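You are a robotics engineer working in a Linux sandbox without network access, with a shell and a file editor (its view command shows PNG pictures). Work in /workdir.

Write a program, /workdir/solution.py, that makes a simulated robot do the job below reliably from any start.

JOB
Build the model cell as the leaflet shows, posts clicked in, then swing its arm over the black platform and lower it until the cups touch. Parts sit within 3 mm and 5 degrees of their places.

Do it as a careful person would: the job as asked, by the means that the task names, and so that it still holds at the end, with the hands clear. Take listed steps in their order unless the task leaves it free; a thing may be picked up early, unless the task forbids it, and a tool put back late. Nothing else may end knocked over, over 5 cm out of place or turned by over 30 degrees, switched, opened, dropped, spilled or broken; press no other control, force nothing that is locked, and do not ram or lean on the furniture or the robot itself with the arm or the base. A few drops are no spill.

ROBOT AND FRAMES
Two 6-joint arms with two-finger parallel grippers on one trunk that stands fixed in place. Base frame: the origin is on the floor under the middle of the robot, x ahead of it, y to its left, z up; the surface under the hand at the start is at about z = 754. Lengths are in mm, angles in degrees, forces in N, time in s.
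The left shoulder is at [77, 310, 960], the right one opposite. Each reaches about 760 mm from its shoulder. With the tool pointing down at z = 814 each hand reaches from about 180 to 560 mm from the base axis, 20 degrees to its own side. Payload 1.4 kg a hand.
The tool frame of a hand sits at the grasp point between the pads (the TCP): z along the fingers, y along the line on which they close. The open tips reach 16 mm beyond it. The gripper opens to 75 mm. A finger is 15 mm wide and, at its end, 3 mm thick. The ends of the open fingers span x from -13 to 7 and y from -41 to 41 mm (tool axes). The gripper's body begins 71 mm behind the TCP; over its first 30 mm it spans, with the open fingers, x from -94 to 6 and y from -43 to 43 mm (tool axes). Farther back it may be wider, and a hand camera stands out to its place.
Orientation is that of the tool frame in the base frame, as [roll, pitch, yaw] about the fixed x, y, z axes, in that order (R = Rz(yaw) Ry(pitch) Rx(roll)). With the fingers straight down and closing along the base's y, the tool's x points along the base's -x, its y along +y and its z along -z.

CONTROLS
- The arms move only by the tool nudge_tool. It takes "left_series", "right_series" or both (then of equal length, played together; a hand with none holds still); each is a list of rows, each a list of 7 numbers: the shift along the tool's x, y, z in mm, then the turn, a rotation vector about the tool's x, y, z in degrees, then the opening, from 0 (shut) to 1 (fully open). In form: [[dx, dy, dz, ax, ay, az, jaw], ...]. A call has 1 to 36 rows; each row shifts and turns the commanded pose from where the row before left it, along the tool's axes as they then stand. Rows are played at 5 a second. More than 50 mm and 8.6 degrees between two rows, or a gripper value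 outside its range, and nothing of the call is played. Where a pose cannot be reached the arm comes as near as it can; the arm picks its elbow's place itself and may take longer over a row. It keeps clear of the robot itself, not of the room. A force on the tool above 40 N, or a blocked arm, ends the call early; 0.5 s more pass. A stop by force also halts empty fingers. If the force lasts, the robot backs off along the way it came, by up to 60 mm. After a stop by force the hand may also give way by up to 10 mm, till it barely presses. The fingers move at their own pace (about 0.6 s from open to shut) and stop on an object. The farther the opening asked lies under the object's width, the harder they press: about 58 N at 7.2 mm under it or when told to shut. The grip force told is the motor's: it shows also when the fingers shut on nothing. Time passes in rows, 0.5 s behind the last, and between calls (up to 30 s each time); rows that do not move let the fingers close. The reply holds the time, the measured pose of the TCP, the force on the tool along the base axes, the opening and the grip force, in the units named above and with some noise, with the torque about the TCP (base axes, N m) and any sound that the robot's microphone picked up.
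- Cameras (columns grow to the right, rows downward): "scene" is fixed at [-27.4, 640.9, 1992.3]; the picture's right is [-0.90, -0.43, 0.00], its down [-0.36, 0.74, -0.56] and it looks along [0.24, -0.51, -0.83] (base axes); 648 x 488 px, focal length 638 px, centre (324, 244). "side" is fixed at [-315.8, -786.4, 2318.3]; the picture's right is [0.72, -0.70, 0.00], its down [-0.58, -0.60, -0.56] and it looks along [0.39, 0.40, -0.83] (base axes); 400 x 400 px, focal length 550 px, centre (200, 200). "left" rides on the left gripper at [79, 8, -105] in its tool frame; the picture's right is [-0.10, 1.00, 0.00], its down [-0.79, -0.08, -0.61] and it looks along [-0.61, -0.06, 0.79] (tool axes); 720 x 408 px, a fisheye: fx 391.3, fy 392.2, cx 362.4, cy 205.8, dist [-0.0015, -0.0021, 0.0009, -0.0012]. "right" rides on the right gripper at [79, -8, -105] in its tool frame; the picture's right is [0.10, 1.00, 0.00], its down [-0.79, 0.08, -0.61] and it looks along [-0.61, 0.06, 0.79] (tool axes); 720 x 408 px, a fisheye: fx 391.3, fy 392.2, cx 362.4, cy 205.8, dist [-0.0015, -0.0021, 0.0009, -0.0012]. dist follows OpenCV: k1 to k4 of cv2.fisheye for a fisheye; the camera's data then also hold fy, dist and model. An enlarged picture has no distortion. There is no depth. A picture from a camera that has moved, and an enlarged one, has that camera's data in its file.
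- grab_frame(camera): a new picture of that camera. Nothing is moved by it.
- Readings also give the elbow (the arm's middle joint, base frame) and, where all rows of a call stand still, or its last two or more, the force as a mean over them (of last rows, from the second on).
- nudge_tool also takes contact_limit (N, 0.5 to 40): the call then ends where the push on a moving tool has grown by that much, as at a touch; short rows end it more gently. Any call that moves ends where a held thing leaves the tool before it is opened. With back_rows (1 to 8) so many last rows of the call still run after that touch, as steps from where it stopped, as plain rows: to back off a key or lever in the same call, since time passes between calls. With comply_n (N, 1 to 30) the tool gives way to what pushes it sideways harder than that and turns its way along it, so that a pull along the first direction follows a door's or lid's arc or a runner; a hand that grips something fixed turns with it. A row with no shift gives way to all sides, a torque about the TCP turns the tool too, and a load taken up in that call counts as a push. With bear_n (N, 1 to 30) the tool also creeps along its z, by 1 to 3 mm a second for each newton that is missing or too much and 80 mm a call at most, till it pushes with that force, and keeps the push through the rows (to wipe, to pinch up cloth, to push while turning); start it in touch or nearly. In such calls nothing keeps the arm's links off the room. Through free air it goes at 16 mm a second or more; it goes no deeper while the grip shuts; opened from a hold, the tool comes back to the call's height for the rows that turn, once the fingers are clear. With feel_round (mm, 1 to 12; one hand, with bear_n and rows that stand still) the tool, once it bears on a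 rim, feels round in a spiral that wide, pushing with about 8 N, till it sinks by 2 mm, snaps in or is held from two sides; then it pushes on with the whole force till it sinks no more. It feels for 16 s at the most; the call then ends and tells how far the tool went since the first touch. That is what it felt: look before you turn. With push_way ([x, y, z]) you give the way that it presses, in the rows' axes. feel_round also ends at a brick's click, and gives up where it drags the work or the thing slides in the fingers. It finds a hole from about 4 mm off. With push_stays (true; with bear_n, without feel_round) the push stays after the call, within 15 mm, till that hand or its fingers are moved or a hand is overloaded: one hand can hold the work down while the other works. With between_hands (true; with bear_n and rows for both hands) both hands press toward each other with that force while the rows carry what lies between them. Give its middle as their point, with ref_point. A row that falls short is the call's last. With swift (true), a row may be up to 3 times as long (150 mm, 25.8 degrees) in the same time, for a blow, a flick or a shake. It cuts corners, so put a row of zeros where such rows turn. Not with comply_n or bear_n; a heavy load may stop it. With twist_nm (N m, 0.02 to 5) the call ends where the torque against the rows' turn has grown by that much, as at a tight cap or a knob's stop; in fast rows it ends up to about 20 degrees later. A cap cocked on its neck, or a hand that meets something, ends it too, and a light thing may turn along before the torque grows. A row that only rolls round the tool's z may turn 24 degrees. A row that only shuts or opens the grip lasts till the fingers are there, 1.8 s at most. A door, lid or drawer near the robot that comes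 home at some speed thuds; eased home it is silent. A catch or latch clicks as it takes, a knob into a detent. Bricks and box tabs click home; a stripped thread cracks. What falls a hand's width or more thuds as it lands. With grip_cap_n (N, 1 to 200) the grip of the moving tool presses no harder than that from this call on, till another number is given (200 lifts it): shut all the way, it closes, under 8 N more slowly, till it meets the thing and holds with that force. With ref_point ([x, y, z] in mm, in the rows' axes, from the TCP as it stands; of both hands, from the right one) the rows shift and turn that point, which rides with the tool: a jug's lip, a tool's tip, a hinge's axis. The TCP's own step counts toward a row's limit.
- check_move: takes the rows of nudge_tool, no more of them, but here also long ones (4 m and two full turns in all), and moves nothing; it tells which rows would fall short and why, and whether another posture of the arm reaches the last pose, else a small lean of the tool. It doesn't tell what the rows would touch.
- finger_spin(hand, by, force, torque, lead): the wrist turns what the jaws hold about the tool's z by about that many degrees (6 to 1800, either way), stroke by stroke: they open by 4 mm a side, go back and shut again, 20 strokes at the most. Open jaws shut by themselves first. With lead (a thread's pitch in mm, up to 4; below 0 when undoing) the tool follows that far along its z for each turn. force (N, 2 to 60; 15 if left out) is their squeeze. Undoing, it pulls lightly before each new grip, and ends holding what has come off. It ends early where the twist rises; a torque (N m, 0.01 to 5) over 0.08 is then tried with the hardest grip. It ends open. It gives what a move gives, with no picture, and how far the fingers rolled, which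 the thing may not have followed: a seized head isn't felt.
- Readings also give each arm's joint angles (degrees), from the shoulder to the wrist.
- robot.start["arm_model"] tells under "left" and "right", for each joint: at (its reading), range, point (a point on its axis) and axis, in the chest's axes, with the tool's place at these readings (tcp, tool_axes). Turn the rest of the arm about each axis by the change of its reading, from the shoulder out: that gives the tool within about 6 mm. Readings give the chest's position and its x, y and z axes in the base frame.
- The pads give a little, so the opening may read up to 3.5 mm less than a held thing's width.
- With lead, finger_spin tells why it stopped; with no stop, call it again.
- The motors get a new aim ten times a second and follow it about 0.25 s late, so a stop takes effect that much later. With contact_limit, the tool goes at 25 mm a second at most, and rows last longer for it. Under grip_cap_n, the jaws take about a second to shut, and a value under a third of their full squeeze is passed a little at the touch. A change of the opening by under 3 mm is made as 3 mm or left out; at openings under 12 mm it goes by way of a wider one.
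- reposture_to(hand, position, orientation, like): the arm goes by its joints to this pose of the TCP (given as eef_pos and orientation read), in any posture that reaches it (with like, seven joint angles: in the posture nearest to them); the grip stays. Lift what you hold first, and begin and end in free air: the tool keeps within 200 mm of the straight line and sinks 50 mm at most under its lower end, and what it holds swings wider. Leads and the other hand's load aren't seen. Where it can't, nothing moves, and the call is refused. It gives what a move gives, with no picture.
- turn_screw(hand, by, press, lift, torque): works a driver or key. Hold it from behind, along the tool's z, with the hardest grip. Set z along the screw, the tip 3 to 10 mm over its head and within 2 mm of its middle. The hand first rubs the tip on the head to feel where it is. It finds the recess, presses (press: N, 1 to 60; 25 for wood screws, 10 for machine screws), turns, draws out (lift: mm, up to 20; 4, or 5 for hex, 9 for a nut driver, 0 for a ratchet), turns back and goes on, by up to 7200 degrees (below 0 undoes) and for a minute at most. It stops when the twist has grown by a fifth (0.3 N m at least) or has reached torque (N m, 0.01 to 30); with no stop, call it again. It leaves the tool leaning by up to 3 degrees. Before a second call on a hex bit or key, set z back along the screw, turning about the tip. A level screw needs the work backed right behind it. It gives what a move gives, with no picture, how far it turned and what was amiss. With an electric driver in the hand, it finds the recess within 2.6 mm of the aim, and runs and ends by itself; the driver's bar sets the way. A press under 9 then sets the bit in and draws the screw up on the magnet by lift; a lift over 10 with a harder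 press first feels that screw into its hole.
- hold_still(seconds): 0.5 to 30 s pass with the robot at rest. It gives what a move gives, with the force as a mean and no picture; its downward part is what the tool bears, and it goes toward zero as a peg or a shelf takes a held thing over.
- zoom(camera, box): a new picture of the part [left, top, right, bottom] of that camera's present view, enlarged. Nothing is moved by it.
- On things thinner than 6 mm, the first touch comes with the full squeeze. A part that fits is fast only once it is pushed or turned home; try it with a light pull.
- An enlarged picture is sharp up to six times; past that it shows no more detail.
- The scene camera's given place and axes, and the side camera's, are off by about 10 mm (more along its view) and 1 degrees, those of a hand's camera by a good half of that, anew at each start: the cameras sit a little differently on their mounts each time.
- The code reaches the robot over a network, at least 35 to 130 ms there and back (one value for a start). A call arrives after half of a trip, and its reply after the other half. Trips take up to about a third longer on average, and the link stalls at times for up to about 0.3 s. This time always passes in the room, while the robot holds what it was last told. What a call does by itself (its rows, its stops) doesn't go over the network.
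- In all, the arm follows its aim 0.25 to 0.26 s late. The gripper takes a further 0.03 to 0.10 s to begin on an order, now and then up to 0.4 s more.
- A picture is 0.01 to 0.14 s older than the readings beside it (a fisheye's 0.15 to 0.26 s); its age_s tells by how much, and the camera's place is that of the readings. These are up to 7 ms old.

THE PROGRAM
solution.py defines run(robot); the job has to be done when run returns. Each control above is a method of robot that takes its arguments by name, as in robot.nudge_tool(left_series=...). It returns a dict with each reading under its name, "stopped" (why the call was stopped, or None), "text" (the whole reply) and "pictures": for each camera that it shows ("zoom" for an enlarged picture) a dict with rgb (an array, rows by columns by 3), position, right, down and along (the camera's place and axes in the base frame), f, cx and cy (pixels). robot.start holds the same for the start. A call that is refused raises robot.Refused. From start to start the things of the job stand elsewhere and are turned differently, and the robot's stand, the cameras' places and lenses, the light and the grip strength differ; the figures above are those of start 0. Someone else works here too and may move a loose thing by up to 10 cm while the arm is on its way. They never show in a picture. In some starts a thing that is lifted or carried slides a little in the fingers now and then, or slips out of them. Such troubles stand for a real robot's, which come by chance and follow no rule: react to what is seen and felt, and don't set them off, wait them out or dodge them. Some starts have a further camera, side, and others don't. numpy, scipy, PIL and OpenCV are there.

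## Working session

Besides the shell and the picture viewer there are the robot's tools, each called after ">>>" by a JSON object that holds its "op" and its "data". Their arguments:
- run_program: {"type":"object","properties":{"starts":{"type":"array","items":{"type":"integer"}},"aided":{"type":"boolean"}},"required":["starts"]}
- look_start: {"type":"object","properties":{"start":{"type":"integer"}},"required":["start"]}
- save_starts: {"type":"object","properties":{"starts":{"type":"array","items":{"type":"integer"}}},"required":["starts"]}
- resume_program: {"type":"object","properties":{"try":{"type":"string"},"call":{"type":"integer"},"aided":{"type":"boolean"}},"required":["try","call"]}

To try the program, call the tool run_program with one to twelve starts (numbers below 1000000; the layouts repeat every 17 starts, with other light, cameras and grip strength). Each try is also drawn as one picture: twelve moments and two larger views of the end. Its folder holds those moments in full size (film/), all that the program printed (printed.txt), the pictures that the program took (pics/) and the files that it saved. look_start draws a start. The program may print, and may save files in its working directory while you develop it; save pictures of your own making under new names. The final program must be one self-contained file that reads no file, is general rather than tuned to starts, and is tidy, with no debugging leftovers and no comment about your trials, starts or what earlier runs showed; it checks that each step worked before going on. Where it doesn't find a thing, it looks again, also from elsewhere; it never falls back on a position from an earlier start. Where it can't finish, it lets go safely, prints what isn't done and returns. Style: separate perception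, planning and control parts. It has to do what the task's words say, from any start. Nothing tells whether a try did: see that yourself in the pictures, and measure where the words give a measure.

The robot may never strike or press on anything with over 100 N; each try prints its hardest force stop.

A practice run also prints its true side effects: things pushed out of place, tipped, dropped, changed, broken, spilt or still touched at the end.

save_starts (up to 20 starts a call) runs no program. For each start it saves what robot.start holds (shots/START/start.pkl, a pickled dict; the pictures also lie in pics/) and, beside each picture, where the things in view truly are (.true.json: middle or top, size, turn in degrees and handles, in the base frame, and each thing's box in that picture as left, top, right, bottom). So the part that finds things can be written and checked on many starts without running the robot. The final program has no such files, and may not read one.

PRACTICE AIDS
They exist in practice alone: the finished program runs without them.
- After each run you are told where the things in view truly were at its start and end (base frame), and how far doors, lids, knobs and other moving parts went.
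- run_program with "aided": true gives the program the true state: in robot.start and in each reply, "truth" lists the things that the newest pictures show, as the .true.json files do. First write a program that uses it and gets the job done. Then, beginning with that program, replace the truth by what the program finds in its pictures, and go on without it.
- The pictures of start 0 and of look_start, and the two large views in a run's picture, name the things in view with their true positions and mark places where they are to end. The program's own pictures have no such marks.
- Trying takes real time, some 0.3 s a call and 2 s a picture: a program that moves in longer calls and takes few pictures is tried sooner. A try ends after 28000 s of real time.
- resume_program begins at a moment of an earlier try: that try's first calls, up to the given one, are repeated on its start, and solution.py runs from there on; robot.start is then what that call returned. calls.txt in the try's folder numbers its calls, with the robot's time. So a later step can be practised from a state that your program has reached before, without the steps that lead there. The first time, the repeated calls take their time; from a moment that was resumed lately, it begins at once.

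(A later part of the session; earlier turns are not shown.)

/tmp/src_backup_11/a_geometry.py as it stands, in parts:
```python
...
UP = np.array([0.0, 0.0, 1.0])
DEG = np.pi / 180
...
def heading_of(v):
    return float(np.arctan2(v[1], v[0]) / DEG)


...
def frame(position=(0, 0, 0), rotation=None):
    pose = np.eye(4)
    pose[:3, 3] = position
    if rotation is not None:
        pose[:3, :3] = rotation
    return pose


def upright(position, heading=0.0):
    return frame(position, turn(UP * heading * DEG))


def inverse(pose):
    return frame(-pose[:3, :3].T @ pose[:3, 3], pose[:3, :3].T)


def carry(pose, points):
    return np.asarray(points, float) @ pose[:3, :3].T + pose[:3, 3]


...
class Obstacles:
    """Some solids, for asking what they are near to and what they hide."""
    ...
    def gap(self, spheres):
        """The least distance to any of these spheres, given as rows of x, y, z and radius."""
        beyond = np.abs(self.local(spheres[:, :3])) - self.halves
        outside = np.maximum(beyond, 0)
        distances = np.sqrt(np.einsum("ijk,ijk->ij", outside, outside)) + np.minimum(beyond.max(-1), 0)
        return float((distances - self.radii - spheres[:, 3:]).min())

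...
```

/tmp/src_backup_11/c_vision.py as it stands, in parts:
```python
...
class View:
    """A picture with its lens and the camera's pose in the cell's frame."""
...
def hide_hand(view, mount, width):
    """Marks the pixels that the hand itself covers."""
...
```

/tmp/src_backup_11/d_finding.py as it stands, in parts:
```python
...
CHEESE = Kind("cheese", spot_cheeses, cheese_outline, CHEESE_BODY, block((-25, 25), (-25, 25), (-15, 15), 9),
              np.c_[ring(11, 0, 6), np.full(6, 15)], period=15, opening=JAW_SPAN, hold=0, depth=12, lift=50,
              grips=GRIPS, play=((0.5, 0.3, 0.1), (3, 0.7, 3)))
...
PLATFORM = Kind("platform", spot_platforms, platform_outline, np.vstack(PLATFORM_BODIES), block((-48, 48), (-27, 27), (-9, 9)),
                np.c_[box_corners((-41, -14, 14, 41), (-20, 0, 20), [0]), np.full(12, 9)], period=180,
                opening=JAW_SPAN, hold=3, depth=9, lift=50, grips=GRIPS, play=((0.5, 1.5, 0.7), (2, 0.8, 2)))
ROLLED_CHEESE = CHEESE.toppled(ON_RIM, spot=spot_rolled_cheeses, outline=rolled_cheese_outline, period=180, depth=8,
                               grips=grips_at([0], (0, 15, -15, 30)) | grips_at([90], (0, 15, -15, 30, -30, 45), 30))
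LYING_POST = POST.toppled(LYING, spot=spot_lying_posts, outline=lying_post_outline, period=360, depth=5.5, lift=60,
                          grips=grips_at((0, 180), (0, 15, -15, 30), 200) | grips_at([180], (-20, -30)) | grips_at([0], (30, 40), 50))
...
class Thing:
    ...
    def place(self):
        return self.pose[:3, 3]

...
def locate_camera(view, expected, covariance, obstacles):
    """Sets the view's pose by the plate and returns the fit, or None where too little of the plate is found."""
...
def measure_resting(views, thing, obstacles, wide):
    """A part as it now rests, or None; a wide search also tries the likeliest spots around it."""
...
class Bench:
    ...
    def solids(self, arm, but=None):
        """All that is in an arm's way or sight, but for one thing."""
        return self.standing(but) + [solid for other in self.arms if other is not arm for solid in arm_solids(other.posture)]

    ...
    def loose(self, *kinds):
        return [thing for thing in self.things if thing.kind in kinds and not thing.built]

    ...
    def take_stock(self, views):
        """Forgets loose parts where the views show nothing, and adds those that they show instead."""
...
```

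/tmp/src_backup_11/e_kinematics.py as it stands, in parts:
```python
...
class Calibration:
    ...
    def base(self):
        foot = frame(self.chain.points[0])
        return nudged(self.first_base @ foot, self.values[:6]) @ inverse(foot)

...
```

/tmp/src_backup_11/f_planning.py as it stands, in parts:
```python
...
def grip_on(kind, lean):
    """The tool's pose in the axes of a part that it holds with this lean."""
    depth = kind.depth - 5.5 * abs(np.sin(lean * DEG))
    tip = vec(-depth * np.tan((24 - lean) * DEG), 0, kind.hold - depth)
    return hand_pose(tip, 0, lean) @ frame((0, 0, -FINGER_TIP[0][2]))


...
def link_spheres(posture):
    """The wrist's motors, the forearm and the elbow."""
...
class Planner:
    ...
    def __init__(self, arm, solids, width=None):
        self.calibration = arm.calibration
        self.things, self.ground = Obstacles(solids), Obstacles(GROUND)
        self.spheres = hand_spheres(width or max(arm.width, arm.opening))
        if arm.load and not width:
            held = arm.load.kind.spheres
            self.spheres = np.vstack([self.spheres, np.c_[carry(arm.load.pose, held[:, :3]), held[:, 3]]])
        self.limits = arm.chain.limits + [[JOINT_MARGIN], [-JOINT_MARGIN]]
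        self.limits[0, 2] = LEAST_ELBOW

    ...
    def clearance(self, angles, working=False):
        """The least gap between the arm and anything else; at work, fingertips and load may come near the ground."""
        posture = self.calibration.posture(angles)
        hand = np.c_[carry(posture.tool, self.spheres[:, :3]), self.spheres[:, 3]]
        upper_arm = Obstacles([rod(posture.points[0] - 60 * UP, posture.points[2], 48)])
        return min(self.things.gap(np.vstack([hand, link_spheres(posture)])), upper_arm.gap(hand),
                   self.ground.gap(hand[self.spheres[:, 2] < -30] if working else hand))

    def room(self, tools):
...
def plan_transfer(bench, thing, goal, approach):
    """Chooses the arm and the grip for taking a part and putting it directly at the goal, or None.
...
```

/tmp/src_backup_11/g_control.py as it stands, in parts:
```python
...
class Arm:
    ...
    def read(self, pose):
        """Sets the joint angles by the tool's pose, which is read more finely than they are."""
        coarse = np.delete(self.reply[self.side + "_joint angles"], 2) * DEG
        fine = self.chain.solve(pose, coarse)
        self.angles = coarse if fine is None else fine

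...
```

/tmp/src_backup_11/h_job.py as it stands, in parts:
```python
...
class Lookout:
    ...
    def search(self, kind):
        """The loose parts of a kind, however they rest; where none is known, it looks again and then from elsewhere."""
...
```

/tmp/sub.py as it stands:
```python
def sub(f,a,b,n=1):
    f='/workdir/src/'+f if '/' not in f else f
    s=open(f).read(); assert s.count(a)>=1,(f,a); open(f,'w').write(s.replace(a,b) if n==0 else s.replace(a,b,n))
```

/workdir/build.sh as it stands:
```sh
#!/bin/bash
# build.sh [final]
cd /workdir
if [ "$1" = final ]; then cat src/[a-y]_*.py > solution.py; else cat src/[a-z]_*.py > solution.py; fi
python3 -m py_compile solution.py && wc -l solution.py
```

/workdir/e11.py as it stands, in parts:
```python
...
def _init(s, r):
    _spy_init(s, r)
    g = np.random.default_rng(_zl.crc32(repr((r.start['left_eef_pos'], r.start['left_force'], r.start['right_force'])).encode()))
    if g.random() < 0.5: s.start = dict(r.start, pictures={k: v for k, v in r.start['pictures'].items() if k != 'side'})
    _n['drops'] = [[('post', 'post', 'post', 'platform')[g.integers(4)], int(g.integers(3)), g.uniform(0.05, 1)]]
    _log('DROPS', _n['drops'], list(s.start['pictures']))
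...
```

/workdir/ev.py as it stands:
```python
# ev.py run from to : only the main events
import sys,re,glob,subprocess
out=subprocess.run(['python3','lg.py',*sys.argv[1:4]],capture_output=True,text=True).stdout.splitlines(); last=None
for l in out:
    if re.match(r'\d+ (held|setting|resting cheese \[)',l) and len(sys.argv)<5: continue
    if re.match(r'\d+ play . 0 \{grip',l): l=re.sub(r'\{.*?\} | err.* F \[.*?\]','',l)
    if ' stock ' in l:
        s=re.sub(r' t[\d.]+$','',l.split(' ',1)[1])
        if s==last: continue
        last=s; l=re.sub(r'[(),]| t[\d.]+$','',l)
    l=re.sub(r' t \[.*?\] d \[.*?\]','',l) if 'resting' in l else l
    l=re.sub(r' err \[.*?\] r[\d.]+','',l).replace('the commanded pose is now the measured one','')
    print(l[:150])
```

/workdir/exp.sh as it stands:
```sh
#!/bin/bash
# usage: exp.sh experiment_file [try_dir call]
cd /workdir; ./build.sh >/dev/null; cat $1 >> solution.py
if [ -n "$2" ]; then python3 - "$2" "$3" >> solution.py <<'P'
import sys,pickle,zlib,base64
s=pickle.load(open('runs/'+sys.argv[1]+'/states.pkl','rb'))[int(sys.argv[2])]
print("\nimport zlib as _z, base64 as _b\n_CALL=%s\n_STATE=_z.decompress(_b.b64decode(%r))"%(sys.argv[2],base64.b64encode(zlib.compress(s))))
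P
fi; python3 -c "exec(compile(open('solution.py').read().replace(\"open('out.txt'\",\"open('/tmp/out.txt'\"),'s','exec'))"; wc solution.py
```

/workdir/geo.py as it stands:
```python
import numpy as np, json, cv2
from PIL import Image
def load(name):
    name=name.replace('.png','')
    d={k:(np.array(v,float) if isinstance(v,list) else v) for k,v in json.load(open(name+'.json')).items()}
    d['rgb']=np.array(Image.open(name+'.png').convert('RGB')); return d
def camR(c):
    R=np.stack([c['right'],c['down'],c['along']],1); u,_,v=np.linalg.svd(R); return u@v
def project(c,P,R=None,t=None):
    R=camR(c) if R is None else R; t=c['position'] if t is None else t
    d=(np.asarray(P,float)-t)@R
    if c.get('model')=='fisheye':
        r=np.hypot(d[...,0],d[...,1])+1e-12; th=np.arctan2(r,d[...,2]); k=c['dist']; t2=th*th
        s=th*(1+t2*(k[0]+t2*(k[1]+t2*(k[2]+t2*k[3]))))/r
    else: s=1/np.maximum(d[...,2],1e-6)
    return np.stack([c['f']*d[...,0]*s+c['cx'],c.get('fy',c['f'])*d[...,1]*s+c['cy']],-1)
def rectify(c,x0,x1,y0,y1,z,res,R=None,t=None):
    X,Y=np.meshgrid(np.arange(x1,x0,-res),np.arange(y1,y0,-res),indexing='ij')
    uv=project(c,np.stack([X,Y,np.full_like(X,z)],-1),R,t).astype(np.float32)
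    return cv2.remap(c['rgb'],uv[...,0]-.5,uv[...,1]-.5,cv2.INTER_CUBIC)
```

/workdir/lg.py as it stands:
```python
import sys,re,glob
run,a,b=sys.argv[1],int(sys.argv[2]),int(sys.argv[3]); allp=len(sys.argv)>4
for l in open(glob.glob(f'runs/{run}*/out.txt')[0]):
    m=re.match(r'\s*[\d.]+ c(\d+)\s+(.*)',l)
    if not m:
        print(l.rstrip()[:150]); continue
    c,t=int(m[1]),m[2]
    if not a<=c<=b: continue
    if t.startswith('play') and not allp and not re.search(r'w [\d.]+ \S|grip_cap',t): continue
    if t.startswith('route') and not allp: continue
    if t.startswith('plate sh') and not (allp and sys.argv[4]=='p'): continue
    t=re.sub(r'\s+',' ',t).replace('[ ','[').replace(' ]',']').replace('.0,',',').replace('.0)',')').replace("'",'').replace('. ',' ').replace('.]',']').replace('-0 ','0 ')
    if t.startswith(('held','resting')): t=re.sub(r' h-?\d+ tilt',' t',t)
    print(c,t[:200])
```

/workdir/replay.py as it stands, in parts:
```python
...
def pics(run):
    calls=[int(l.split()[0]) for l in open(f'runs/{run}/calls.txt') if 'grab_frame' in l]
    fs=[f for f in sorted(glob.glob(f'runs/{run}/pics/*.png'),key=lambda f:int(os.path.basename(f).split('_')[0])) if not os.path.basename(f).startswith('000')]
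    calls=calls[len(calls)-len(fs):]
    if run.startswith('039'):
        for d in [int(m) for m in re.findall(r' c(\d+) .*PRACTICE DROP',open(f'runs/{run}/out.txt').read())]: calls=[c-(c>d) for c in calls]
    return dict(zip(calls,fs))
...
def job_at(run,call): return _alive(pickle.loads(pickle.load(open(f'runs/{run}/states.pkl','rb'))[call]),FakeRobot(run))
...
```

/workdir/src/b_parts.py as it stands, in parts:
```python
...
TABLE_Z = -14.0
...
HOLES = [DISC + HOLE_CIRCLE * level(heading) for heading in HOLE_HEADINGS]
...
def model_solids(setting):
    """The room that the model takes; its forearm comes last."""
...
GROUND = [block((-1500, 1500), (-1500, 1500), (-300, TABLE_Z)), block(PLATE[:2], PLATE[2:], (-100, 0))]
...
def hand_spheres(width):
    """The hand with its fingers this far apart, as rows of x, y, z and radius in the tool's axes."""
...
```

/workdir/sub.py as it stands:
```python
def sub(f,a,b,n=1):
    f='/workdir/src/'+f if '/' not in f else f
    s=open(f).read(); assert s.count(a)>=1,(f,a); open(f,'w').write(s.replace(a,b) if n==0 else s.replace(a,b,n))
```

>>> {"op": "run_program", "data": {"starts": [77,78,81,84], "aided": true}}

```text
start 77: the program ran to its end; ended at 672 s after 316 calls; force stops 0; side effects: none; picture: runs/044_start77/film.png
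truly, at the start (base frame, mm): model platform middle [359.0, -409.0, 749.0], turned 46.0 degrees; model cheese middle [568.0, 232.0, 755.0], turned 18.0 degrees; model cheese middle [395.0, 167.0, 755.0], turned -136.0 degrees; model cheese middle [296.0, 110.0, 755.0], turned 142.0 degrees; magazine post middle [490.0, 218.0, 808.0], turned -90.0 degrees; magazine post middle [490.0, 170.0, 808.0], turned -90.0 degrees; magazine post middle [490.0, 122.0, 808.0], turned -90.0 degrees; model arm middle [458.0, -146.0, 907.0], turned to 35.0 degrees (shut -6.0, open 40.0); model arm turret middle [446.0, -115.0, 803.0], turned to 70.0 degrees (shut -25.0, open 85.0); model cell leaflet middle [734.0, -100.0, 873.0], turned -87.0 degrees
truly, at the end (base frame, mm): model platform middle [353.0, -243.0, 763.0], turned 53.0 degrees; model cheese middle [370.0, -5.0, 829.0], turned 48.0 degrees; model cheese middle [369.0, -4.0, 799.0], turned -137.0 degrees; model cheese middle [370.0, -5.0, 769.0], turned -173.0 degrees; magazine post middle [353.0, -34.0, 809.0], turned -41.0 degrees; magazine post middle [353.0, 24.0, 809.0], turned -74.0 degrees; magazine post middle [403.0, -5.0, 809.0], turned -165.0 degrees; model arm middle [400.0, -184.0, 884.0], turned to -0.1 degrees (shut -6.0, open 40.0); model arm turret middle [454.0, -122.0, 803.0], turned to 0.9 degrees (shut -25.0, open 85.0)
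truly, parts that move: model arm turns from -6 (shut) to 40 (open) degrees: 35 at the start, -0.1 to 35.2 on the way, -0.1 at the end; model arm turret turns from -25 (shut) to 85 (open) degrees: 70 at the start, 0.2 to 70 on the way, 0.9 at the end
c170 the left arm did not get through its move
c193 the left arm did not get through its move
The cell is built and its arm is lowered.

start 78: the program ran to its end; ended at 606 s after 296 calls; force stops 0; side effects: none; picture: runs/044_start78/film.png
truly, at the start (base frame, mm): model platform middle [310.0, -483.0, 749.0], turned -175.0 degrees; model cheese middle [374.0, 119.0, 755.0], turned -38.0 degrees; model cheese middle [279.0, 183.0, 755.0], turned -173.0 degrees; model cheese middle [225.0, 62.0, 755.0], turned -52.0 degrees; magazine post middle [490.0, 218.0, 808.0], turned -90.0 degrees; magazine post middle [490.0, 170.0, 808.0], turned -90.0 degrees; magazine post middle [490.0, 122.0, 808.0], turned -90.0 degrees; model arm middle [458.0, -146.0, 907.0], turned to 35.0 degrees (shut -6.0, open 40.0); model arm turret middle [446.0, -115.0, 803.0], turned to 70.0 degrees (shut -25.0, open 85.0)
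truly, at the end (base frame, mm): model platform middle [353.0, -243.0, 763.0], turned -128.0 degrees; model cheese middle [369.0, -4.0, 769.0], turned 97.0 degrees; model cheese middle [370.0, -6.0, 829.0], turned -113.0 degrees; model cheese middle [370.0, -5.0, 799.0], turned -22.0 degrees; magazine post middle [353.0, -34.0, 809.0], turned -131.0 degrees; magazine post middle [353.0, 24.0, 809.0], turned -90.0 degrees; magazine post middle [403.0, -5.0, 809.0], turned -151.0 degrees; model arm middle [400.0, -183.0, 884.0], turned to -0.1 degrees (shut -6.0, open 40.0)
truly, parts that move: model arm turns from -6 (shut) to 40 (open) degrees: 35 at the start, -0.1 to 35.3 on the way, -0.1 at the end; model arm turret turns from -25 (shut) to 85 (open) degrees: 70 at the start, -0.4 to 70 on the way, 0.1 at the end
c158 the left arm did not get through its move
The cell is built and its arm is lowered.

start 81: the program ran to its end; ended at 660 s after 315 calls; force stops 0; side effects: none; picture: runs/044_start81/film.png
truly, at the start (base frame, mm): model platform middle [399.0, -516.0, 749.0], turned -145.0 degrees; model cheese middle [316.0, 80.0, 755.0], turned -88.0 degrees; model cheese middle [350.0, 269.0, 755.0], turned -104.0 degrees; model cheese middle [561.0, 119.0, 755.0], turned 98.0 degrees; magazine post middle [440.0, 168.0, 808.0], turned -90.0 degrees; magazine post middle [440.0, 120.0, 808.0], turned -90.0 degrees; magazine post middle [440.0, 72.0, 808.0], turned -90.0 degrees; model arm middle [408.0, -196.0, 907.0], turned to 35.0 degrees (shut -6.0, open 40.0); model arm turret middle [396.0, -165.0, 803.0], turned to 70.0 degrees (shut -25.0, open 85.0); model cell leaflet middle [646.0, -274.0, 873.0], turned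 -76.0 degrees
truly, at the end (base frame, mm): model platform middle [303.0, -293.0, 763.0], turned -128.0 degrees; model cheese middle [320.0, -55.0, 769.0], turned -88.0 degrees; model cheese middle [321.0, -56.0, 829.0], turned -179.0 degrees; model cheese middle [319.0, -54.0, 799.0], turned 128.0 degrees; magazine post middle [303.0, -26.0, 809.0], turned -138.0 degrees; magazine post middle [303.0, -84.0, 809.0], turned -97.0 degrees; magazine post middle [353.0, -55.0, 809.0], turned -146.0 degrees; model arm middle [349.0, -233.0, 884.0], turned to -0.1 degrees (shut -6.0, open 40.0); model arm turret middle [404.0, -173.0, 803.0], turned to -0.1 degrees (shut -25.0, open 85.0)
truly, parts that move: model arm turns from -6 (shut) to 40 (open) degrees: 35 at the start, -0.1 to 36 on the way, -0.1 at the end; model arm turret turns from -25 (shut) to 85 (open) degrees: 70 at the start, -0.4 to 70.3 on the way, -0.1 at the end
c142 the left arm did not get through its move
The cell is built and its arm is lowered.

start 84: the program ran to its end; ended at 504 s after 249 calls; force stops 0; side effects: none; picture: runs/044_start84/film.png
truly, at the start (base frame, mm): model platform middle [376.0, -492.0, 749.0], turned 175.0 degrees; model cheese middle [493.0, 287.0, 755.0], turned 66.0 degrees; model cheese middle [307.0, 121.0, 755.0], turned -44.0 degrees; model cheese middle [310.0, 236.0, 755.0], turned -130.0 degrees; magazine post middle [490.0, 168.0, 808.0], turned -90.0 degrees; magazine post middle [490.0, 120.0, 808.0], turned -90.0 degrees; magazine post middle [490.0, 72.0, 808.0], turned -90.0 degrees; model arm middle [458.0, -196.0, 907.0], turned to 35.0 degrees (shut -6.0, open 40.0); model arm turret middle [446.0, -165.0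, 803.0], turned to 70.0 degrees (shut -25.0, open 85.0); model cell leaflet middle [660.0, -219.0, 873.0], turned -102.0 degrees
truly, at the end (base frame, mm): model platform middle [353.0, -293.0, 763.0], turned -127.0 degrees; model cheese middle [370.0, -55.0, 829.0], turned 66.0 degrees; model cheese middle [370.0, -55.0, 769.0], turned -29.0 degrees; model cheese middle [369.0, -55.0, 799.0], turned -100.0 degrees; magazine post middle [353.0, -84.0, 809.0], turned -16.0 degrees; magazine post middle [353.0, -26.0, 809.0], turned -89.0 degrees; magazine post middle [403.0, -55.0, 809.0], turned -150.0 degrees; model arm middle [400.0, -233.0, 884.0], turned to -0.1 degrees (shut -6.0, open 40.0); model arm turret middle [454.0, -172.0, 803.0], turned to 0.4 degrees (shut -25.0, open 85.0)
truly, parts that move: model arm turns from -6 (shut) to 40 (open) degrees: 35 at the start, -0.1 to 35.5 on the way, -0.1 at the end; model arm turret turns from -25 (shut) to 85 (open) degrees: 70 at the start, -0.3 to 70 on the way, 0.4 at the end
The cell is built and its arm is lowered.
```

```bash
cd /workdir; python3 ev.py 044_start77 160 235 | grep -v "plate None" | cut -c1-170 | head -50; echo ----; python3 ev.py 044_start78 155 215 | grep -v "plate None" | cut -c1-170 | head -24; echo ----; python3 ev.py 044_start81 138 150 | cut -c1-170 | head; python3 - <<'EOF'
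import re,glob
for f in sorted(glob.glob('runs/044_start*/out.txt')):
    L=open(f).read().splitlines()
    k=[i for i,l in enumerate(L) if 'handhold' in l]
    seg=L[k[-1]:]
    j=[i for i,l in enumerate(seg) if ' setting ' in l]
    out=[]
    for l in seg[j[-1]-3:]:
        m=re.search(r'play . (\d+).*?p\[([^\]]*)\].*err \[([^\]]*)\].*F \[([^\]]*)\] w ([\d.]+)',l)
        if m:
            p,e,F=[list(map(float,m.group(i).split())) for i in (2,3,4)]
            out.append('z%.1f e%.0f F%.0f'%(p[2],sum(x*x for x in e)**.5,sum(x*x for x in F)**.5))
            if float(m.group(5))>28: break
    print(f.split('/')[1][4:],' '.join(out))
EOF
```

```text
161 plan post [44 342 0] (311, left, 10, -15, 32) t2.7
163 resting post [44.9 342.7 0.2] *1.00/110 1.00/110 1.00/110 TRUE [45 343 0] -90.0
163 stock [po 45 343 pl -88 -282]
165 resting post [44.7 343 0.6] *1.00/109 TRUE [45 343 0] -90.0
168 play l 0 p[39.8 344.9 110.5] h-15 l10 w 11.1
170 play l 25 p[-11 153 258.2] h13 l17 F [0 0 -0] w 0.0 heard: thud, thud stopped in row 12 (left hand): the held thing left the tool; 
170 TROUBLE Halted the left arm did not get through its move
174 stock [pl -88 -282 ly -74 252]
186 resting lying_post [-76.5 254.6 -8.1] 0.91/316 0.91/312 0.91/305 TRUE [-29 235 -62] -112.0
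186 stock [pl -88 -282 ly -76 255]
186 plan lying_post [-76 255 -8] (100, left, 30, -22, 32) t0.2
188 resting lying_post [-75.9 254.7 -8.1] 0.91/159 0.91/168 0.91/159 TRUE [-29 235 -62] -112.0
190 resting lying_post [-74 254 -8.1] 0.91/157 0.91/165 TRUE [-29 235 -62] -112.0
192 play l 0 p[-80.6 257.4 3.6] h-22 l30 w 10.6
193 play l 7 p[-80.8 257.7 61.9] h-22 l30 F [-1 0 -2] w 0.0 stopped in row 8 (left hand): the held thing left the tool; 
193 TROUBLE Halted the left arm did not get through its move
197 stock [pl -88 -282 ly -78 256]
209 resting lying_post [-83.9 258.8 -8.1] 0.91/326 0.91/326 0.91/325 TRUE [-38 239 -62] -114.0
209 stock [pl -88 -282 ly -84 259]
209 plan lying_post [-84 259 -8] (114, left, 30, -24, 32) t0.3
211 resting lying_post [-83.5 258.7 -8.1] 0.93/173 0.92/171 0.92/170 TRUE [-38 239 -62] -114.0
211 stock [pl -88 -282 ly -83 259]
213 resting lying_post [-81.4 258.2 -8.1] 0.90/169 0.90/162 TRUE [-38 239 -62] -114.0
219 play l 0 p[-86.1 258.2 3.2] h-25 l30 w 10.8
223 play l 0 p[-70.9 264.7 103.5] h90 l-63 w 11.3
227 play l 0 p[-71.1 361.1 86.6] h91 l-35 w 10.6
----
156 play l 0 p[39.2 344.9 110.7] h-15 l10 w 11.0
158 play l 23 p[-83.1 240 151.1] h11 l-3 F [-3 3 -1] w 0.0 stopped in row 9 (left hand): the held thing left the tool; 
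158 TROUBLE Halted the left arm did not get through its move
162 stock [pl -136 -356 ly 13 202]
166 resting cheese False 1.00/15 TRUE [-75 120 45] -22.0
173 resting lying_post [13 196.3 -8.5] 0.94/341 0.94/341 0.92/339 TRUE [-22 234 -62] 43.0
173 stock [pl -136 -356 ly 13 196]
173 plan lying_post [13 196 -9] (177, left, 0, 133, 22) t2.4
175 resting lying_post [12.6 197.1 -7.8] 0.96/143 0.96/139 0.95/138 TRUE [-22 234 -62] 43.0
175 stock [pl -136 -356 ly 13 197]
177 resting lying_post [12.6 197.4 -7.5] 0.96/180 0.96/172 TRUE [-22 234 -62] 43.0
180 play l 0 p[-56.4 272.2 3.2] h-47 l0 w 10.6
190 resting lying_post [-73.8 241.4 -8.1] 0.93/320 0.93/320 0.92/318 TRUE [-118 267 -62] 60.0
190 stock [pl -136 -356 ly -74 241]
190 plan lying_post [-74 241 -8] (67, left, -20, 150, 32) t0.3
192 resting lying_post [-73.7 241.6 -8.1] 0.89/112 0.89/112 0.89/112 TRUE [-118 267 -62] 60.0
192 stock [pl -136 -356 ly -74 242]
194 resting lying_post [-73.8 241.8 -8.1] 0.88/112 0.88/112 TRUE [-118 267 -62] 60.0
200 play l 0 p[-70.4 242.2 3.9] h-30 l-20 w 10.9
204 play l 0 p[-81.4 259.3 104.3] h-61 l73 w 11.5
208 play l 0 p[-129.6 343.9 84.5] h-61 l44 w 10.7
----
140 play l 0 p[43.5 299.8 110.6] h-75 l10 w 10.8
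142 play l 9 p[-103.4 166.9 141.7] h-60 l10 F [0 0 0] w 0.0 stopped in row 10 (left hand): the held thing left the tool; 
142 TROUBLE Halted the left arm did not get through its move
147 stock [po 43 345 pl 3 -339]
start77 z101.3 e3 F9 z100.3 e4 F8 z99.2 e6 F12 z98.9 e9 F17 z98.2 e11 F21 z99.1 e3 F5 z95.9 e0 F0 z96.1 e0 F0
start78 z99.9 e1 F0 z99.1 e2 F2 z98.2 e4 F6 z98.0 e7 F10 z97.7 e10 F11 z98.1 e3 F7 z98.4 e3 F1 z98.2 e3 F1
start81 z103.3 e2 F3 z102.2 e3 F8 z101.0 e5 F16 z100.6 e8 F17 z100.6 e11 F21 z101.5 e3 F8 z97.1 e2 F1 z97.2 e2 F1
start84 z101.8 e2 F4 z101.6 e5 F7 z101.4 e8 F12 z101.7 e3 F2 z101.7 e3 F2 z101.2 e2 F0
```

```bash
cd /workdir && cat > t62.py <<'EOF'
from replay import *
job=job_at('044_start78',170); bench=job.bench
for t in bench.things: t.failed=()
bench.things=[t for t in bench.things if t.kind is not LYING_POST]
P=pics('043_start78'); arm=bench.arms[1]
def view(c):
    v=View(load(P[c])); hide_hand(v,arm.calibration.mount,32)
    fit=locate_camera(v,arm.calibration.base@v.told_pose,np.diag(np.r_[[3*DEG]*3,[30]*3]**2),Obstacles(model_solids(bench.setting))); return v if fit else None
for pair in ((196,211),(323,338)):
    vs=[v for v in map(view,pair) if v]
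    bench.things=[t for t in bench.things if t.kind is not LYING_POST]
    bench.take_stock(vs); post=bench.loose(LYING_POST)[0]
    f=measure_resting(vs,post,Obstacles(bench.solids(arm,post)+GROUND),True); post.pose=f.pose
    print(pair,len(vs),post.place.round(1),round(heading_of(post.pose[:,0])))
    for k in range(5):
        plan=plan_transfer(bench,post,frame(HOLES[2]),30*UP)
        tool=plan.pose@plan.grip; s=hand_spheres(plan.opening)
        print('  ',plan.arm.side,plan.lean,plan.opening,carry(inverse(plan.pose),tool[:3,3]).round(),'finger-ground gap %.1f'%Obstacles(GROUND).gap(np.c_[carry(tool,s[:,:3]),s[:,3]]))
        post.failed+=((plan.arm.side,plan.lean),)
EOF
python3 t62.py
```

```text
Traceback (most recent call last):
  File "/workdir/t62.py", line 13, in <module>
    f=measure_resting(vs,post,Obstacles(bench.solids(arm,post)+GROUND),True); post.pose=f.pose
                                                                                        ^^^^^^
AttributeError: 'NoneType' object has no attribute 'pose'
```

```bash
cd /workdir && python3 - <<'EOF'
from sub import sub
sub('/workdir/t62.py', """    bench.take_stock(vs); post=bench.loose(LYING_POST)[0]
""", """    bench.take_stock(vs); post=bench.loose(LYING_POST)[0]; vs=[v for v in map(view,pair) if v]
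""")
EOF
python3 t62.py
```

```text
(196, 211) 1 [-167.7   33.7   -8.1] 123
   right 30 32 [-7. -0. 11.] finger-ground gap -7.5
   right 30 32 [-7. -0. 11.] finger-ground gap -7.5
   right 30 32 [-7. -0. 11.] finger-ground gap -7.5
   right 30 32 [-7. -0. 11.] finger-ground gap -7.5
   right 0 32 [-2. -0. 10.] finger-ground gap -8.6
(323, 338) 1 [-168.6   33.2   -8.1] 123
   right 30 32 [-7.  0. 11.] finger-ground gap -6.6
   right 30 32 [-7.  0. 11.] finger-ground gap -6.6
   right 30 32 [-7.  0. 11.] finger-ground gap -6.6
   right 30 32 [-7.  0. 11.] finger-ground gap -6.6
   right 0 32 [-2. -0. 10.] finger-ground gap -7.7
```

```bash
cd /workdir && python3 - <<'EOF'
from lib import *
G=Obstacles(GROUND)
for kind,z in ((CHEESE,15),(PLATFORM,9),(ROLLED_CHEESE,25.7),(LYING_POST,5.85)):
    o=[]
    for lean in range(-45,61,15):
        tool=upright((-400,0,TABLE_Z+z))@grip_on(kind,lean); s=hand_spheres(kind.opening)
        h=np.c_[carry(tool,s[:,:3]),s[:,3]]
        o.append('%d:%.1f/%.0f'%(lean,G.gap(h),G.gap(h[s[:,2]<-30])))
    print(kind.name,kind.fallen,*o)
EOF
```

```text
cheese False -45:-15.4/-15 -30:3.3/9 -15:3.2/30 0:2.9/49 15:3.2/49 30:3.3/45 45:3.3/12 60:-28.4/-28
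platform False -45:-15.4/-15 -30:3.3/9 -15:3.2/30 0:2.9/49 15:3.2/49 30:3.3/45 45:3.3/12 60:-28.4/-28
cheese True -45:-0.7/-1 -30:18.0/24 -15:17.9/45 0:17.6/64 15:17.9/64 30:18.0/60 45:18.0/26 60:-13.7/-14
post True -45:-18.1/-18 -30:0.7/7 -15:0.6/28 0:0.2/46 15:0.6/46 30:0.7/43 45:0.6/9 60:-31.0/-31
```

```bash
cd /workdir && python3 - <<'EOF'
from sub import sub
sub('f_planning.py', """        self.spheres = hand_spheres(width or max(arm.width, arm.opening))
""", """        self.spheres = hand_spheres(width or max(arm.width, arm.opening))
        self.own = slice(len(self.spheres))
""")
sub('f_planning.py', '''        """The least gap between the arm and anything else; at work, fingertips and load may come near the ground."""
''', '''        """The least gap between the arm and anything else; at work, fingertips and load may come down to the ground."""
''')
sub('f_planning.py', """        return min(self.things.gap(np.vstack([hand, link_spheres(posture)])), upper_arm.gap(hand),
                   self.ground.gap(hand[self.spheres[:, 2] < -30] if working else hand))
""", """        grazing = working and self.ground.gap(hand[self.own]) > -2.5
        return min(self.things.gap(np.vstack([hand, link_spheres(posture)])), upper_arm.gap(hand),
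                   self.ground.gap(hand[self.spheres[:, 2] < -30] if grazing else hand))
""")
EOF
python3 t62.py
```

```text
(196, 211) 1 [-167.7   33.7   -8.1] 123
   right 15 21.7 [15.  0. 11.] finger-ground gap 0.6
   right 15 21.7 [15.  0. 11.] finger-ground gap 0.6
   right 0 21.7 [18.  0. 10.] finger-ground gap 0.3
   right 30 21.7 [33.  0. 11.] finger-ground gap 0.7
   right 0 21.7 [18.  0. 10.] finger-ground gap 0.3
(323, 338) 1 [-168.6   33.2   -8.1] 123
   right 15 21.7 [15. -0. 11.] finger-ground gap 0.6
   right 15 21.7 [15. -0. 11.] finger-ground gap 0.6
   right 0 21.7 [18.  0. 10.] finger-ground gap 0.3
   right 30 21.7 [33. -0. 11.] finger-ground gap 0.7
   right 0 21.7 [18.  0. 10.] finger-ground gap 0.3
```

```bash
cd /workdir && sed -i "s/('post', 'post', 'post', 'platform')/('post', 'post', 'cheese', 'platform')/" e11.py && ./exp.sh e11.py && cp -r src /tmp/src_backup_12
```

```text
  2518  14956 123549 solution.py
```

>>> {"op": "run_program", "data": {"starts": [89,90,91,92,93,94,95,96,97,98], "aided": true}}

```text
start 89: the program ran to its end; ended at 530 s after 271 calls; force stops 0; side effects: none; picture: runs/045_start89/film.png
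truly, at the start (base frame, mm): model platform middle [359.0, -491.0, 749.0], turned 65.0 degrees; model cheese middle [566.0, 206.0, 755.0], turned -169.0 degrees; model cheese middle [349.0, 243.0, 755.0], turned -12.0 degrees; model cheese middle [226.0, 109.0, 755.0], turned 41.0 degrees; magazine post middle [440.0, 168.0, 808.0], turned -90.0 degrees; magazine post middle [440.0, 120.0, 808.0], turned -90.0 degrees; magazine post middle [440.0, 72.0, 808.0], turned -90.0 degrees; model arm middle [408.0, -196.0, 907.0], turned to 35.0 degrees (shut -6.0, open 40.0); model arm turret middle [396.0, -165.0, 803.0], turned to 70.0 degrees (shut -25.0, open 85.0); model cell leaflet middle [582.0, -278.0, 873.0], turned -92.0 degrees
truly, at the end (base frame, mm): model platform middle [304.0, -293.0, 763.0], turned 52.0 degrees; model cheese middle [320.0, -55.0, 829.0], turned 132.0 degrees; model cheese middle [320.0, -55.0, 799.0], turned -57.0 degrees; model cheese middle [319.0, -55.0, 769.0], turned 146.0 degrees; magazine post middle [303.0, -84.0, 809.0], turned -30.0 degrees; magazine post middle [303.0, -26.0, 809.0], turned -75.0 degrees; magazine post middle [353.0, -55.0, 809.0], turned -151.0 degrees; model arm middle [350.0, -233.0, 884.0], turned to -0.1 degrees (shut -6.0, open 40.0); model arm turret middle [404.0, -172.0, 803.0], turned to -0.1 degrees (shut -25.0, open 85.0); model cell leaflet middle [582.0, -278.0, 873.0], turned -92.0 degrees
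truly, parts that move: model arm turns from -6 (shut) to 40 (open) degrees: 35 at the start, -0.1 to 35.5 on the way, -0.1 at the end; model arm turret turns from -25 (shut) to 85 (open) degrees: 70 at the start, -0.6 to 70 on the way, -0.1 at the end
c199 the right arm did not get through its move
The cell is built and its arm is lowered.

start 90: the program ran to its end; ended at 458 s after 258 calls; force stops 0; side effects: none; picture: runs/045_start90/film.png
truly, at the start (base frame, mm): model platform middle [319.0, -399.0, 749.0], turned -114.0 degrees; model cheese middle [281.0, 400.0, 755.0], turned -147.0 degrees; model cheese middle [597.0, 340.0, 755.0], turned -113.0 degrees; model cheese middle [240.0, 107.0, 755.0], turned 49.0 degrees; magazine post middle [490.0, 268.0, 808.0], turned -90.0 degrees; magazine post middle [490.0, 220.0, 808.0], turned -90.0 degrees; magazine post middle [490.0, 172.0, 808.0], turned -90.0 degrees; model arm middle [458.0, -96.0, 907.0], turned to 35.0 degrees (shut -6.0, open 40.0); model arm turret middle [446.0, -65.0, 803.0], turned to 70.0 degrees (shut -25.0, open 85.0)
truly, at the end (base frame, mm): model platform middle [353.0, -193.0, 763.0], turned -128.0 degrees; model cheese middle [369.0, 45.0, 799.0], turned 109.0 degrees; model cheese middle [370.0, 45.0, 829.0], turned -142.0 degrees; model cheese middle [371.0, 45.0, 769.0], turned 169.0 degrees; magazine post middle [353.0, 16.0, 809.0], turned -30.0 degrees; magazine post middle [353.0, 74.0, 809.0], turned -75.0 degrees; magazine post middle [403.0, 45.0, 809.0], turned -164.0 degrees; model arm middle [399.0, -133.0, 884.0], turned to -0.1 degrees (shut -6.0, open 40.0)
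truly, parts that move: model arm turns from -6 (shut) to 40 (open) degrees: 35 at the start, -0.1 to 35.4 on the way, -0.1 at the end; model arm turret turns from -25 (shut) to 85 (open) degrees: 70 at the start, -0.7 to 70 on the way, 0 at the end
c191 the right arm did not get through its move
The cell is built and its arm is lowered.

start 91: the program ran to its end; ended at 702 s after 374 calls; force stops 0; side effects: none; picture: runs/045_start91/film.png
truly, at the start (base frame, mm): model platform middle [307.0, -293.0, 749.0], turned -131.0 degrees; model cheese middle [560.0, 156.0, 755.0], turned -73.0 degrees; model cheese middle [377.0, 304.0, 755.0], turned -95.0 degrees; model cheese middle [372.0, 198.0, 755.0], turned -131.0 degrees; magazine post middle [490.0, 318.0, 808.0], turned -90.0 degrees; magazine post middle [490.0, 270.0, 808.0], turned -90.0 degrees; magazine post middle [490.0, 222.0, 808.0], turned -90.0 degrees; model arm middle [458.0, -46.0, 907.0], turned to 35.0 degrees (shut -6.0, open 40.0); model arm turret middle [446.0, -15.0, 803.0], turned to 70.0 degrees (shut -25.0, open 85.0)
truly, at the end (base frame, mm): model platform middle [348.0, -218.0, 763.0], turned 0.0 degrees; model cheese middle [369.0, 95.0, 799.0], turned -73.0 degrees; model cheese middle [369.0, 95.0, 829.0], turned -170.0 degrees; model cheese middle [370.0, 95.0, 769.0], turned -11.0 degrees; magazine post middle [353.0, 66.0, 809.0], turned -30.0 degrees; magazine post middle [353.0, 124.0, 809.0], turned -89.0 degrees; magazine post middle [403.0, 95.0, 809.0], turned -134.0 degrees; model arm middle [458.0, -46.0, 907.0], turned to 35.0 degrees (shut -6.0, open 40.0); model arm turret middle [446.0, -15.0, 803.0], turned to 70.0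 degrees (shut -25.0, open 85.0)
truly, parts that move: model arm turns from -6 (shut) to 40 (open) degrees: 35 at the start, 35 to 35 on the way, 35 at the end; model arm turret turns from -25 (shut) to 85 (open) degrees: 70 at the start, 70 to 70 on the way, 70 at the end
c174 the post is not in the hand
c242 the right arm did not get through its move
c275 no part for the next step could be picked up
c308 no part for the next step could be picked up
c341 no part for the next step could be picked up
c374 no part for the next step could be picked up
CRASH RuntimeError('dev cap')

start 92: the program ran to its end; ended at 519 s after 278 calls; force stops 0; side effects: none; picture: runs/045_start92/film.png
truly, at the start (base frame, mm): model platform middle [582.0, -358.0, 749.0], turned 32.0 degrees; model cheese middle [392.0, 260.0, 755.0], turned -148.0 degrees; model cheese middle [295.0, 79.0, 755.0], turned -2.0 degrees; model cheese middle [324.0, 382.0, 755.0], turned 11.0 degrees; magazine post middle [540.0, 268.0, 808.0], turned -90.0 degrees; magazine post middle [540.0, 220.0, 808.0], turned -90.0 degrees; magazine post middle [540.0, 172.0, 808.0], turned -90.0 degrees; model arm middle [508.0, -96.0, 907.0], turned to 35.0 degrees (shut -6.0, open 40.0); model arm turret middle [496.0, -65.0, 803.0], turned to 70.0 degrees (shut -25.0, open 85.0)
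truly, at the end (base frame, mm): model platform middle [403.0, -193.0, 763.0], turned 52.0 degrees; model cheese middle [420.0, 45.0, 799.0], turned -73.0 degrees; model cheese middle [420.0, 45.0, 769.0], turned 13.0 degrees; model cheese middle [420.0, 45.0, 829.0], turned -4.0 degrees; magazine post middle [403.0, 16.0, 809.0], turned -30.0 degrees; magazine post middle [403.0, 74.0, 809.0], turned -150.0 degrees; magazine post middle [453.0, 45.0, 809.0], turned -89.0 degrees; model arm middle [450.0, -134.0, 884.0], turned to -0.1 degrees (shut -6.0, open 40.0)
truly, parts that move: model arm turns from -6 (shut) to 40 (open) degrees: 35 at the start, -0.1 to 35.5 on the way, -0.1 at the end; model arm turret turns from -25 (shut) to 85 (open) degrees: 70 at the start, -0.1 to 70 on the way, 0.6 at the end
c192 the right arm did not get through its move
The cell is built and its arm is lowered.

start 93: the program ran to its end; ended at 518 s after 292 calls; force stops 0; side effects: none; picture: runs/045_start93/film.png
truly, at the start (base frame, mm): model platform middle [462.0, -356.0, 749.0], turned 40.0 degrees; model cheese middle [335.0, 272.0, 755.0], turned -42.0 degrees; model cheese middle [459.0, 315.0, 755.0], turned -61.0 degrees; model cheese middle [640.0, 230.0, 755.0], turned 53.0 degrees; magazine post middle [540.0, 318.0, 808.0], turned -90.0 degrees; magazine post middle [540.0, 270.0, 808.0], turned -90.0 degrees; magazine post middle [540.0, 222.0, 808.0], turned -90.0 degrees; model arm middle [508.0, -46.0, 907.0], turned to 35.0 degrees (shut -6.0, open 40.0); model arm turret middle [496.0, -15.0, 803.0], turned to 70.0 degrees (shut -25.0, open 85.0)
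truly, at the end (base frame, mm): model platform middle [403.0, -143.0, 763.0], turned 52.0 degrees; model cheese middle [420.0, 95.0, 769.0], turned 33.0 degrees; model cheese middle [420.0, 94.0, 799.0], turned -5.0 degrees; model cheese middle [420.0, 94.0, 829.0], turned 23.0 degrees; magazine post middle [403.0, 66.0, 809.0], turned -30.0 degrees; magazine post middle [403.0, 124.0, 809.0], turned -150.0 degrees; magazine post middle [453.0, 95.0, 809.0], turned 135.0 degrees
truly, parts that move: model arm turns from -6 (shut) to 40 (open) degrees: 35 at the start, -0.1 to 35.2 on the way, -0.1 at the end; model arm turret turns from -25 (shut) to 85 (open) degrees: 70 at the start, -0.3 to 70.5 on the way, 0.5 at the end
c68 the left arm did not get through its move
The cell is built and its arm is lowered.

start 94: the program ran to its end; ended at 625 s after 301 calls; force stops 0; side effects: none; picture: runs/045_start94/film.png
truly, at the start (base frame, mm): model platform middle [358.0, -409.0, 749.0], turned 46.0 degrees; model cheese middle [568.0, 231.0, 755.0], turned 18.0 degrees; model cheese middle [395.0, 167.0, 755.0], turned -136.0 degrees; model cheese middle [296.0, 110.0, 755.0], turned 142.0 degrees; magazine post middle [490.0, 218.0, 808.0], turned -90.0 degrees; magazine post middle [490.0, 170.0, 808.0], turned -90.0 degrees; magazine post middle [490.0, 122.0, 808.0], turned -90.0 degrees; model arm middle [458.0, -146.0, 907.0], turned to 35.0 degrees (shut -6.0, open 40.0); model arm turret middle [446.0, -115.0, 803.0], turned to 70.0 degrees (shut -25.0, open 85.0); model cell leaflet middle [733.0, -100.0, 873.0], turned -87.0 degrees
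truly, at the end (base frame, mm): model platform middle [353.0, -243.0, 763.0], turned 52.0 degrees; model cheese middle [371.0, -5.0, 829.0], turned -1.0 degrees; model cheese middle [370.0, -5.0, 799.0], turned -112.0 degrees; model cheese middle [371.0, -5.0, 769.0], turned 172.0 degrees; magazine post middle [353.0, -34.0, 809.0], turned -15.0 degrees; magazine post middle [353.0, 24.0, 809.0], turned -90.0 degrees; magazine post middle [403.0, -5.0, 809.0], turned -165.0 degrees; model arm middle [401.0, -184.0, 884.0], turned to -0.1 degrees (shut -6.0, open 40.0); model arm turret middle [454.0, -122.0, 803.0], turned to 1.1 degrees (shut -25.0, open 85.0)
truly, parts that move: model arm turns from -6 (shut) to 40 (open) degrees: 35 at the start, -0.1 to 35.2 on the way, -0.1 at the end; model arm turret turns from -25 (shut) to 85 (open) degrees: 70 at the start, -0 to 70 on the way, 1.1 at the end
c77 the left arm did not get through its move
The cell is built and its arm is lowered.

start 95: the program ran to its end; ended at 964 s after 471 calls; force stops 0; side effects: cell cheese on the floor; picture: runs/045_start95/film.png
truly, at the start (base frame, mm): model platform middle [311.0, -483.0, 749.0], turned -175.0 degrees; model cheese middle [374.0, 119.0, 755.0], turned -38.0 degrees; model cheese middle [279.0, 183.0, 755.0], turned -173.0 degrees; model cheese middle [225.0, 62.0, 755.0], turned -52.0 degrees; magazine post middle [490.0, 218.0, 808.0], turned -90.0 degrees; magazine post middle [490.0, 170.0, 808.0], turned -90.0 degrees; magazine post middle [490.0, 122.0, 808.0], turned -90.0 degrees; model arm middle [458.0, -146.0, 907.0], turned to 35.0 degrees (shut -6.0, open 40.0); model arm turret middle [446.0, -115.0,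 803.0], turned to 70.0 degrees (shut -25.0, open 85.0)
truly, at the end (base frame, mm): model platform middle [311.0, -483.0, 749.0], turned -175.0 degrees; model cheese middle [369.0, -4.0, 769.0], turned 164.0 degrees; model cheese middle [369.0, -5.0, 799.0], turned 173.0 degrees; model cheese middle [-130.0, 581.0, 26.0], turned 118.0 degrees; magazine post middle [490.0, 218.0, 808.0], turned -90.0 degrees; magazine post middle [490.0, 170.0, 808.0], turned -90.0 degrees; magazine post middle [490.0, 122.0, 808.0], turned -90.0 degrees; model arm middle [458.0, -146.0, 907.0], turned to 35.0 degrees (shut -6.0, open 40.0)
truly, parts that move: model arm turns from -6 (shut) to 40 (open) degrees: 35 at the start, 35 to 35 on the way, 35 at the end; model arm turret turns from -25 (shut) to 85 (open) degrees: 70 at the start, 70 to 70 on the way, 70 at the end
c51 the right arm did not get through its move
c290 no cheese is to be seen
c470 no cheese is to be seen
Stopped: no cheese is to be seen
Not done: stack the cheeses, click the posts in, seat the platform, swing the arm, lower the arm

start 96: the program ran to its end; ended at 1171 s after 520 calls; force stops 0; side effects: none; picture: runs/045_start96/film.png
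truly, at the start (base frame, mm): model platform middle [383.0, -317.0, 749.0], turned 34.0 degrees; model cheese middle [290.0, 34.0, 755.0], turned 9.0 degrees; model cheese middle [399.0, 359.0, 755.0], turned 103.0 degrees; model cheese middle [644.0, 280.0, 755.0], turned -180.0 degrees; magazine post middle [540.0, 318.0, 808.0], turned -90.0 degrees; magazine post middle [540.0, 270.0, 808.0], turned -90.0 degrees; magazine post middle [540.0, 222.0, 808.0], turned -90.0 degrees; model arm middle [508.0, -46.0, 907.0], turned to 35.0 degrees (shut -6.0, open 40.0); model arm turret middle [496.0, -15.0, 803.0], turned to 70.0 degrees (shut -25.0, open 85.0)
truly, at the end (base frame, mm): model platform middle [383.0, -317.0, 749.0], turned 34.0 degrees; model cheese middle [420.0, 95.0, 769.0], turned 130.0 degrees; model cheese middle [421.0, 94.0, 799.0], turned 163.0 degrees; model cheese middle [420.0, 94.0, 829.0], turned -149.0 degrees; magazine post middle [567.0, 61.0, 758.0], turned 133.0 degrees; magazine post middle [403.0, 124.0, 809.0], turned -90.0 degrees; magazine post middle [453.0, 95.0, 809.0], turned -166.0 degrees; model arm middle [508.0, -46.0, 907.0], turned to 35.0 degrees (shut -6.0, open 40.0); model arm turret middle [496.0, -15.0, 803.0], turned to 69.8 degrees (shut -25.0, open 85.0); model cell leaflet middle [713.0, -99.0, 873.0], turned -99.0 degrees
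truly, parts that move: model arm turns from -6 (shut) to 40 (open) degrees: 35 at the start, 35 to 35 on the way, 35 at the end; model arm turret turns from -25 (shut) to 85 (open) degrees: 70 at the start, 69.8 to 70 on the way, 69.8 at the end
c160 the left arm did not get through its move
c266 no part for the next step could be picked up
c376 no part for the next step could be picked up
c478 no part for the next step could be picked up
CRASH RuntimeError('dev cap')

start 97: the program ran to its end; ended at 663 s after 354 calls; force stops 0; side effects: cell cheese on the floor; picture: runs/045_start97/film.png
truly, at the start (base frame, mm): model platform middle [382.0, -380.0, 749.0], turned 140.0 degrees; model cheese middle [416.0, 373.0, 755.0], turned 146.0 degrees; model cheese middle [313.0, 171.0, 755.0], turned -111.0 degrees; model cheese middle [500.0, 41.0, 755.0], turned -47.0 degrees; magazine post middle [440.0, 268.0, 808.0], turned -90.0 degrees; magazine post middle [440.0, 220.0, 808.0], turned -90.0 degrees; magazine post middle [440.0, 172.0, 808.0], turned -90.0 degrees; model arm middle [408.0, -96.0, 907.0], turned to 35.0 degrees (shut -6.0, open 40.0); model arm turret middle [396.0, -65.0, 803.0], turned to 70.0 degrees (shut -25.0, open 85.0); model cell leaflet middle [691.0, -90.0, 873.0], turned -79.0 degrees
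truly, at the end (base frame, mm): model platform middle [382.0, -380.0, 749.0], turned 140.0 degrees; model cheese middle [320.0, 44.0, 769.0], turned 9.0 degrees; model cheese middle [320.0, 44.0, 799.0], turned -76.0 degrees; magazine post middle [440.0, 268.0, 808.0], turned -90.0 degrees; magazine post middle [438.0, 230.0, 808.0], turned -90.0 degrees; magazine post middle [431.0, 161.0, 808.0], turned -90.0 degrees; model arm middle [408.0, -96.0, 907.0], turned to 35.0 degrees (shut -6.0, open 40.0)
truly, parts that move: model arm turns from -6 (shut) to 40 (open) degrees: 35 at the start, 35 to 35 on the way, 35 at the end; model arm turret turns from -25 (shut) to 85 (open) degrees: 70 at the start, 70 to 70 on the way, 70 at the end
c80 the left arm did not get through its move
c218 no cheese is to be seen
c353 no cheese is to be seen
Stopped: no cheese is to be seen
Not done: stack the cheeses, click the posts in, seat the platform, swing the arm, lower the arm

start 98: the program ran to its end; ended at 867 s after 402 calls; force stops 0; side effects: none; picture: runs/045_start98/film.png
truly, at the start (base frame, mm): model platform middle [399.0, -516.0, 749.0], turned -145.0 degrees; model cheese middle [316.0, 80.0, 755.0], turned -88.0 degrees; model cheese middle [350.0, 269.0, 755.0], turned -104.0 degrees; model cheese middle [561.0, 119.0, 755.0], turned 98.0 degrees; magazine post middle [440.0, 168.0, 808.0], turned -90.0 degrees; magazine post middle [440.0, 120.0, 808.0], turned -90.0 degrees; magazine post middle [440.0, 72.0, 808.0], turned -90.0 degrees; model arm middle [408.0, -196.0, 907.0], turned to 35.0 degrees (shut -6.0, open 40.0); model arm turret middle [396.0, -165.0, 803.0], turned to 70.0 degrees (shut -25.0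, open 85.0); model cell leaflet middle [646.0, -274.0, 873.0], turned -76.0 degrees
truly, at the end (base frame, mm): model platform middle [303.0, -293.0, 763.0], turned -128.0 degrees; model cheese middle [322.0, -53.0, 769.0], turned -88.0 degrees; model cheese middle [322.0, -52.0, 799.0], turned -179.0 degrees; model cheese middle [321.0, -52.0, 829.0], turned 144.0 degrees; magazine post middle [303.0, -26.0, 809.0], turned -135.0 degrees; magazine post middle [353.0, -55.0, 809.0], turned -151.0 degrees; magazine post middle [303.0, -84.0, 809.0], turned 42.0 degrees; model arm middle [350.0, -233.0, 884.0], turned to -0.1 degrees (shut -6.0, open 40.0); model arm turret middle [404.0, -172.0, 803.0], turned to 0.1 degrees (shut -25.0, open 85.0)
truly, parts that move: model arm turns from -6 (shut) to 40 (open) degrees: 35 at the start, -0.1 to 35.4 on the way, -0.1 at the end; model arm turret turns from -25 (shut) to 85 (open) degrees: 70 at the start, -0.4 to 70.5 on the way, 0.1 at the end
c111 the left arm did not get through its move
c237 the post is not in the hand
c238 the post cannot be put down as it is held
c238 the post cannot be put down as it is held
c238 the post cannot be put down as it is held
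The cell is built and its arm is lowered.
```

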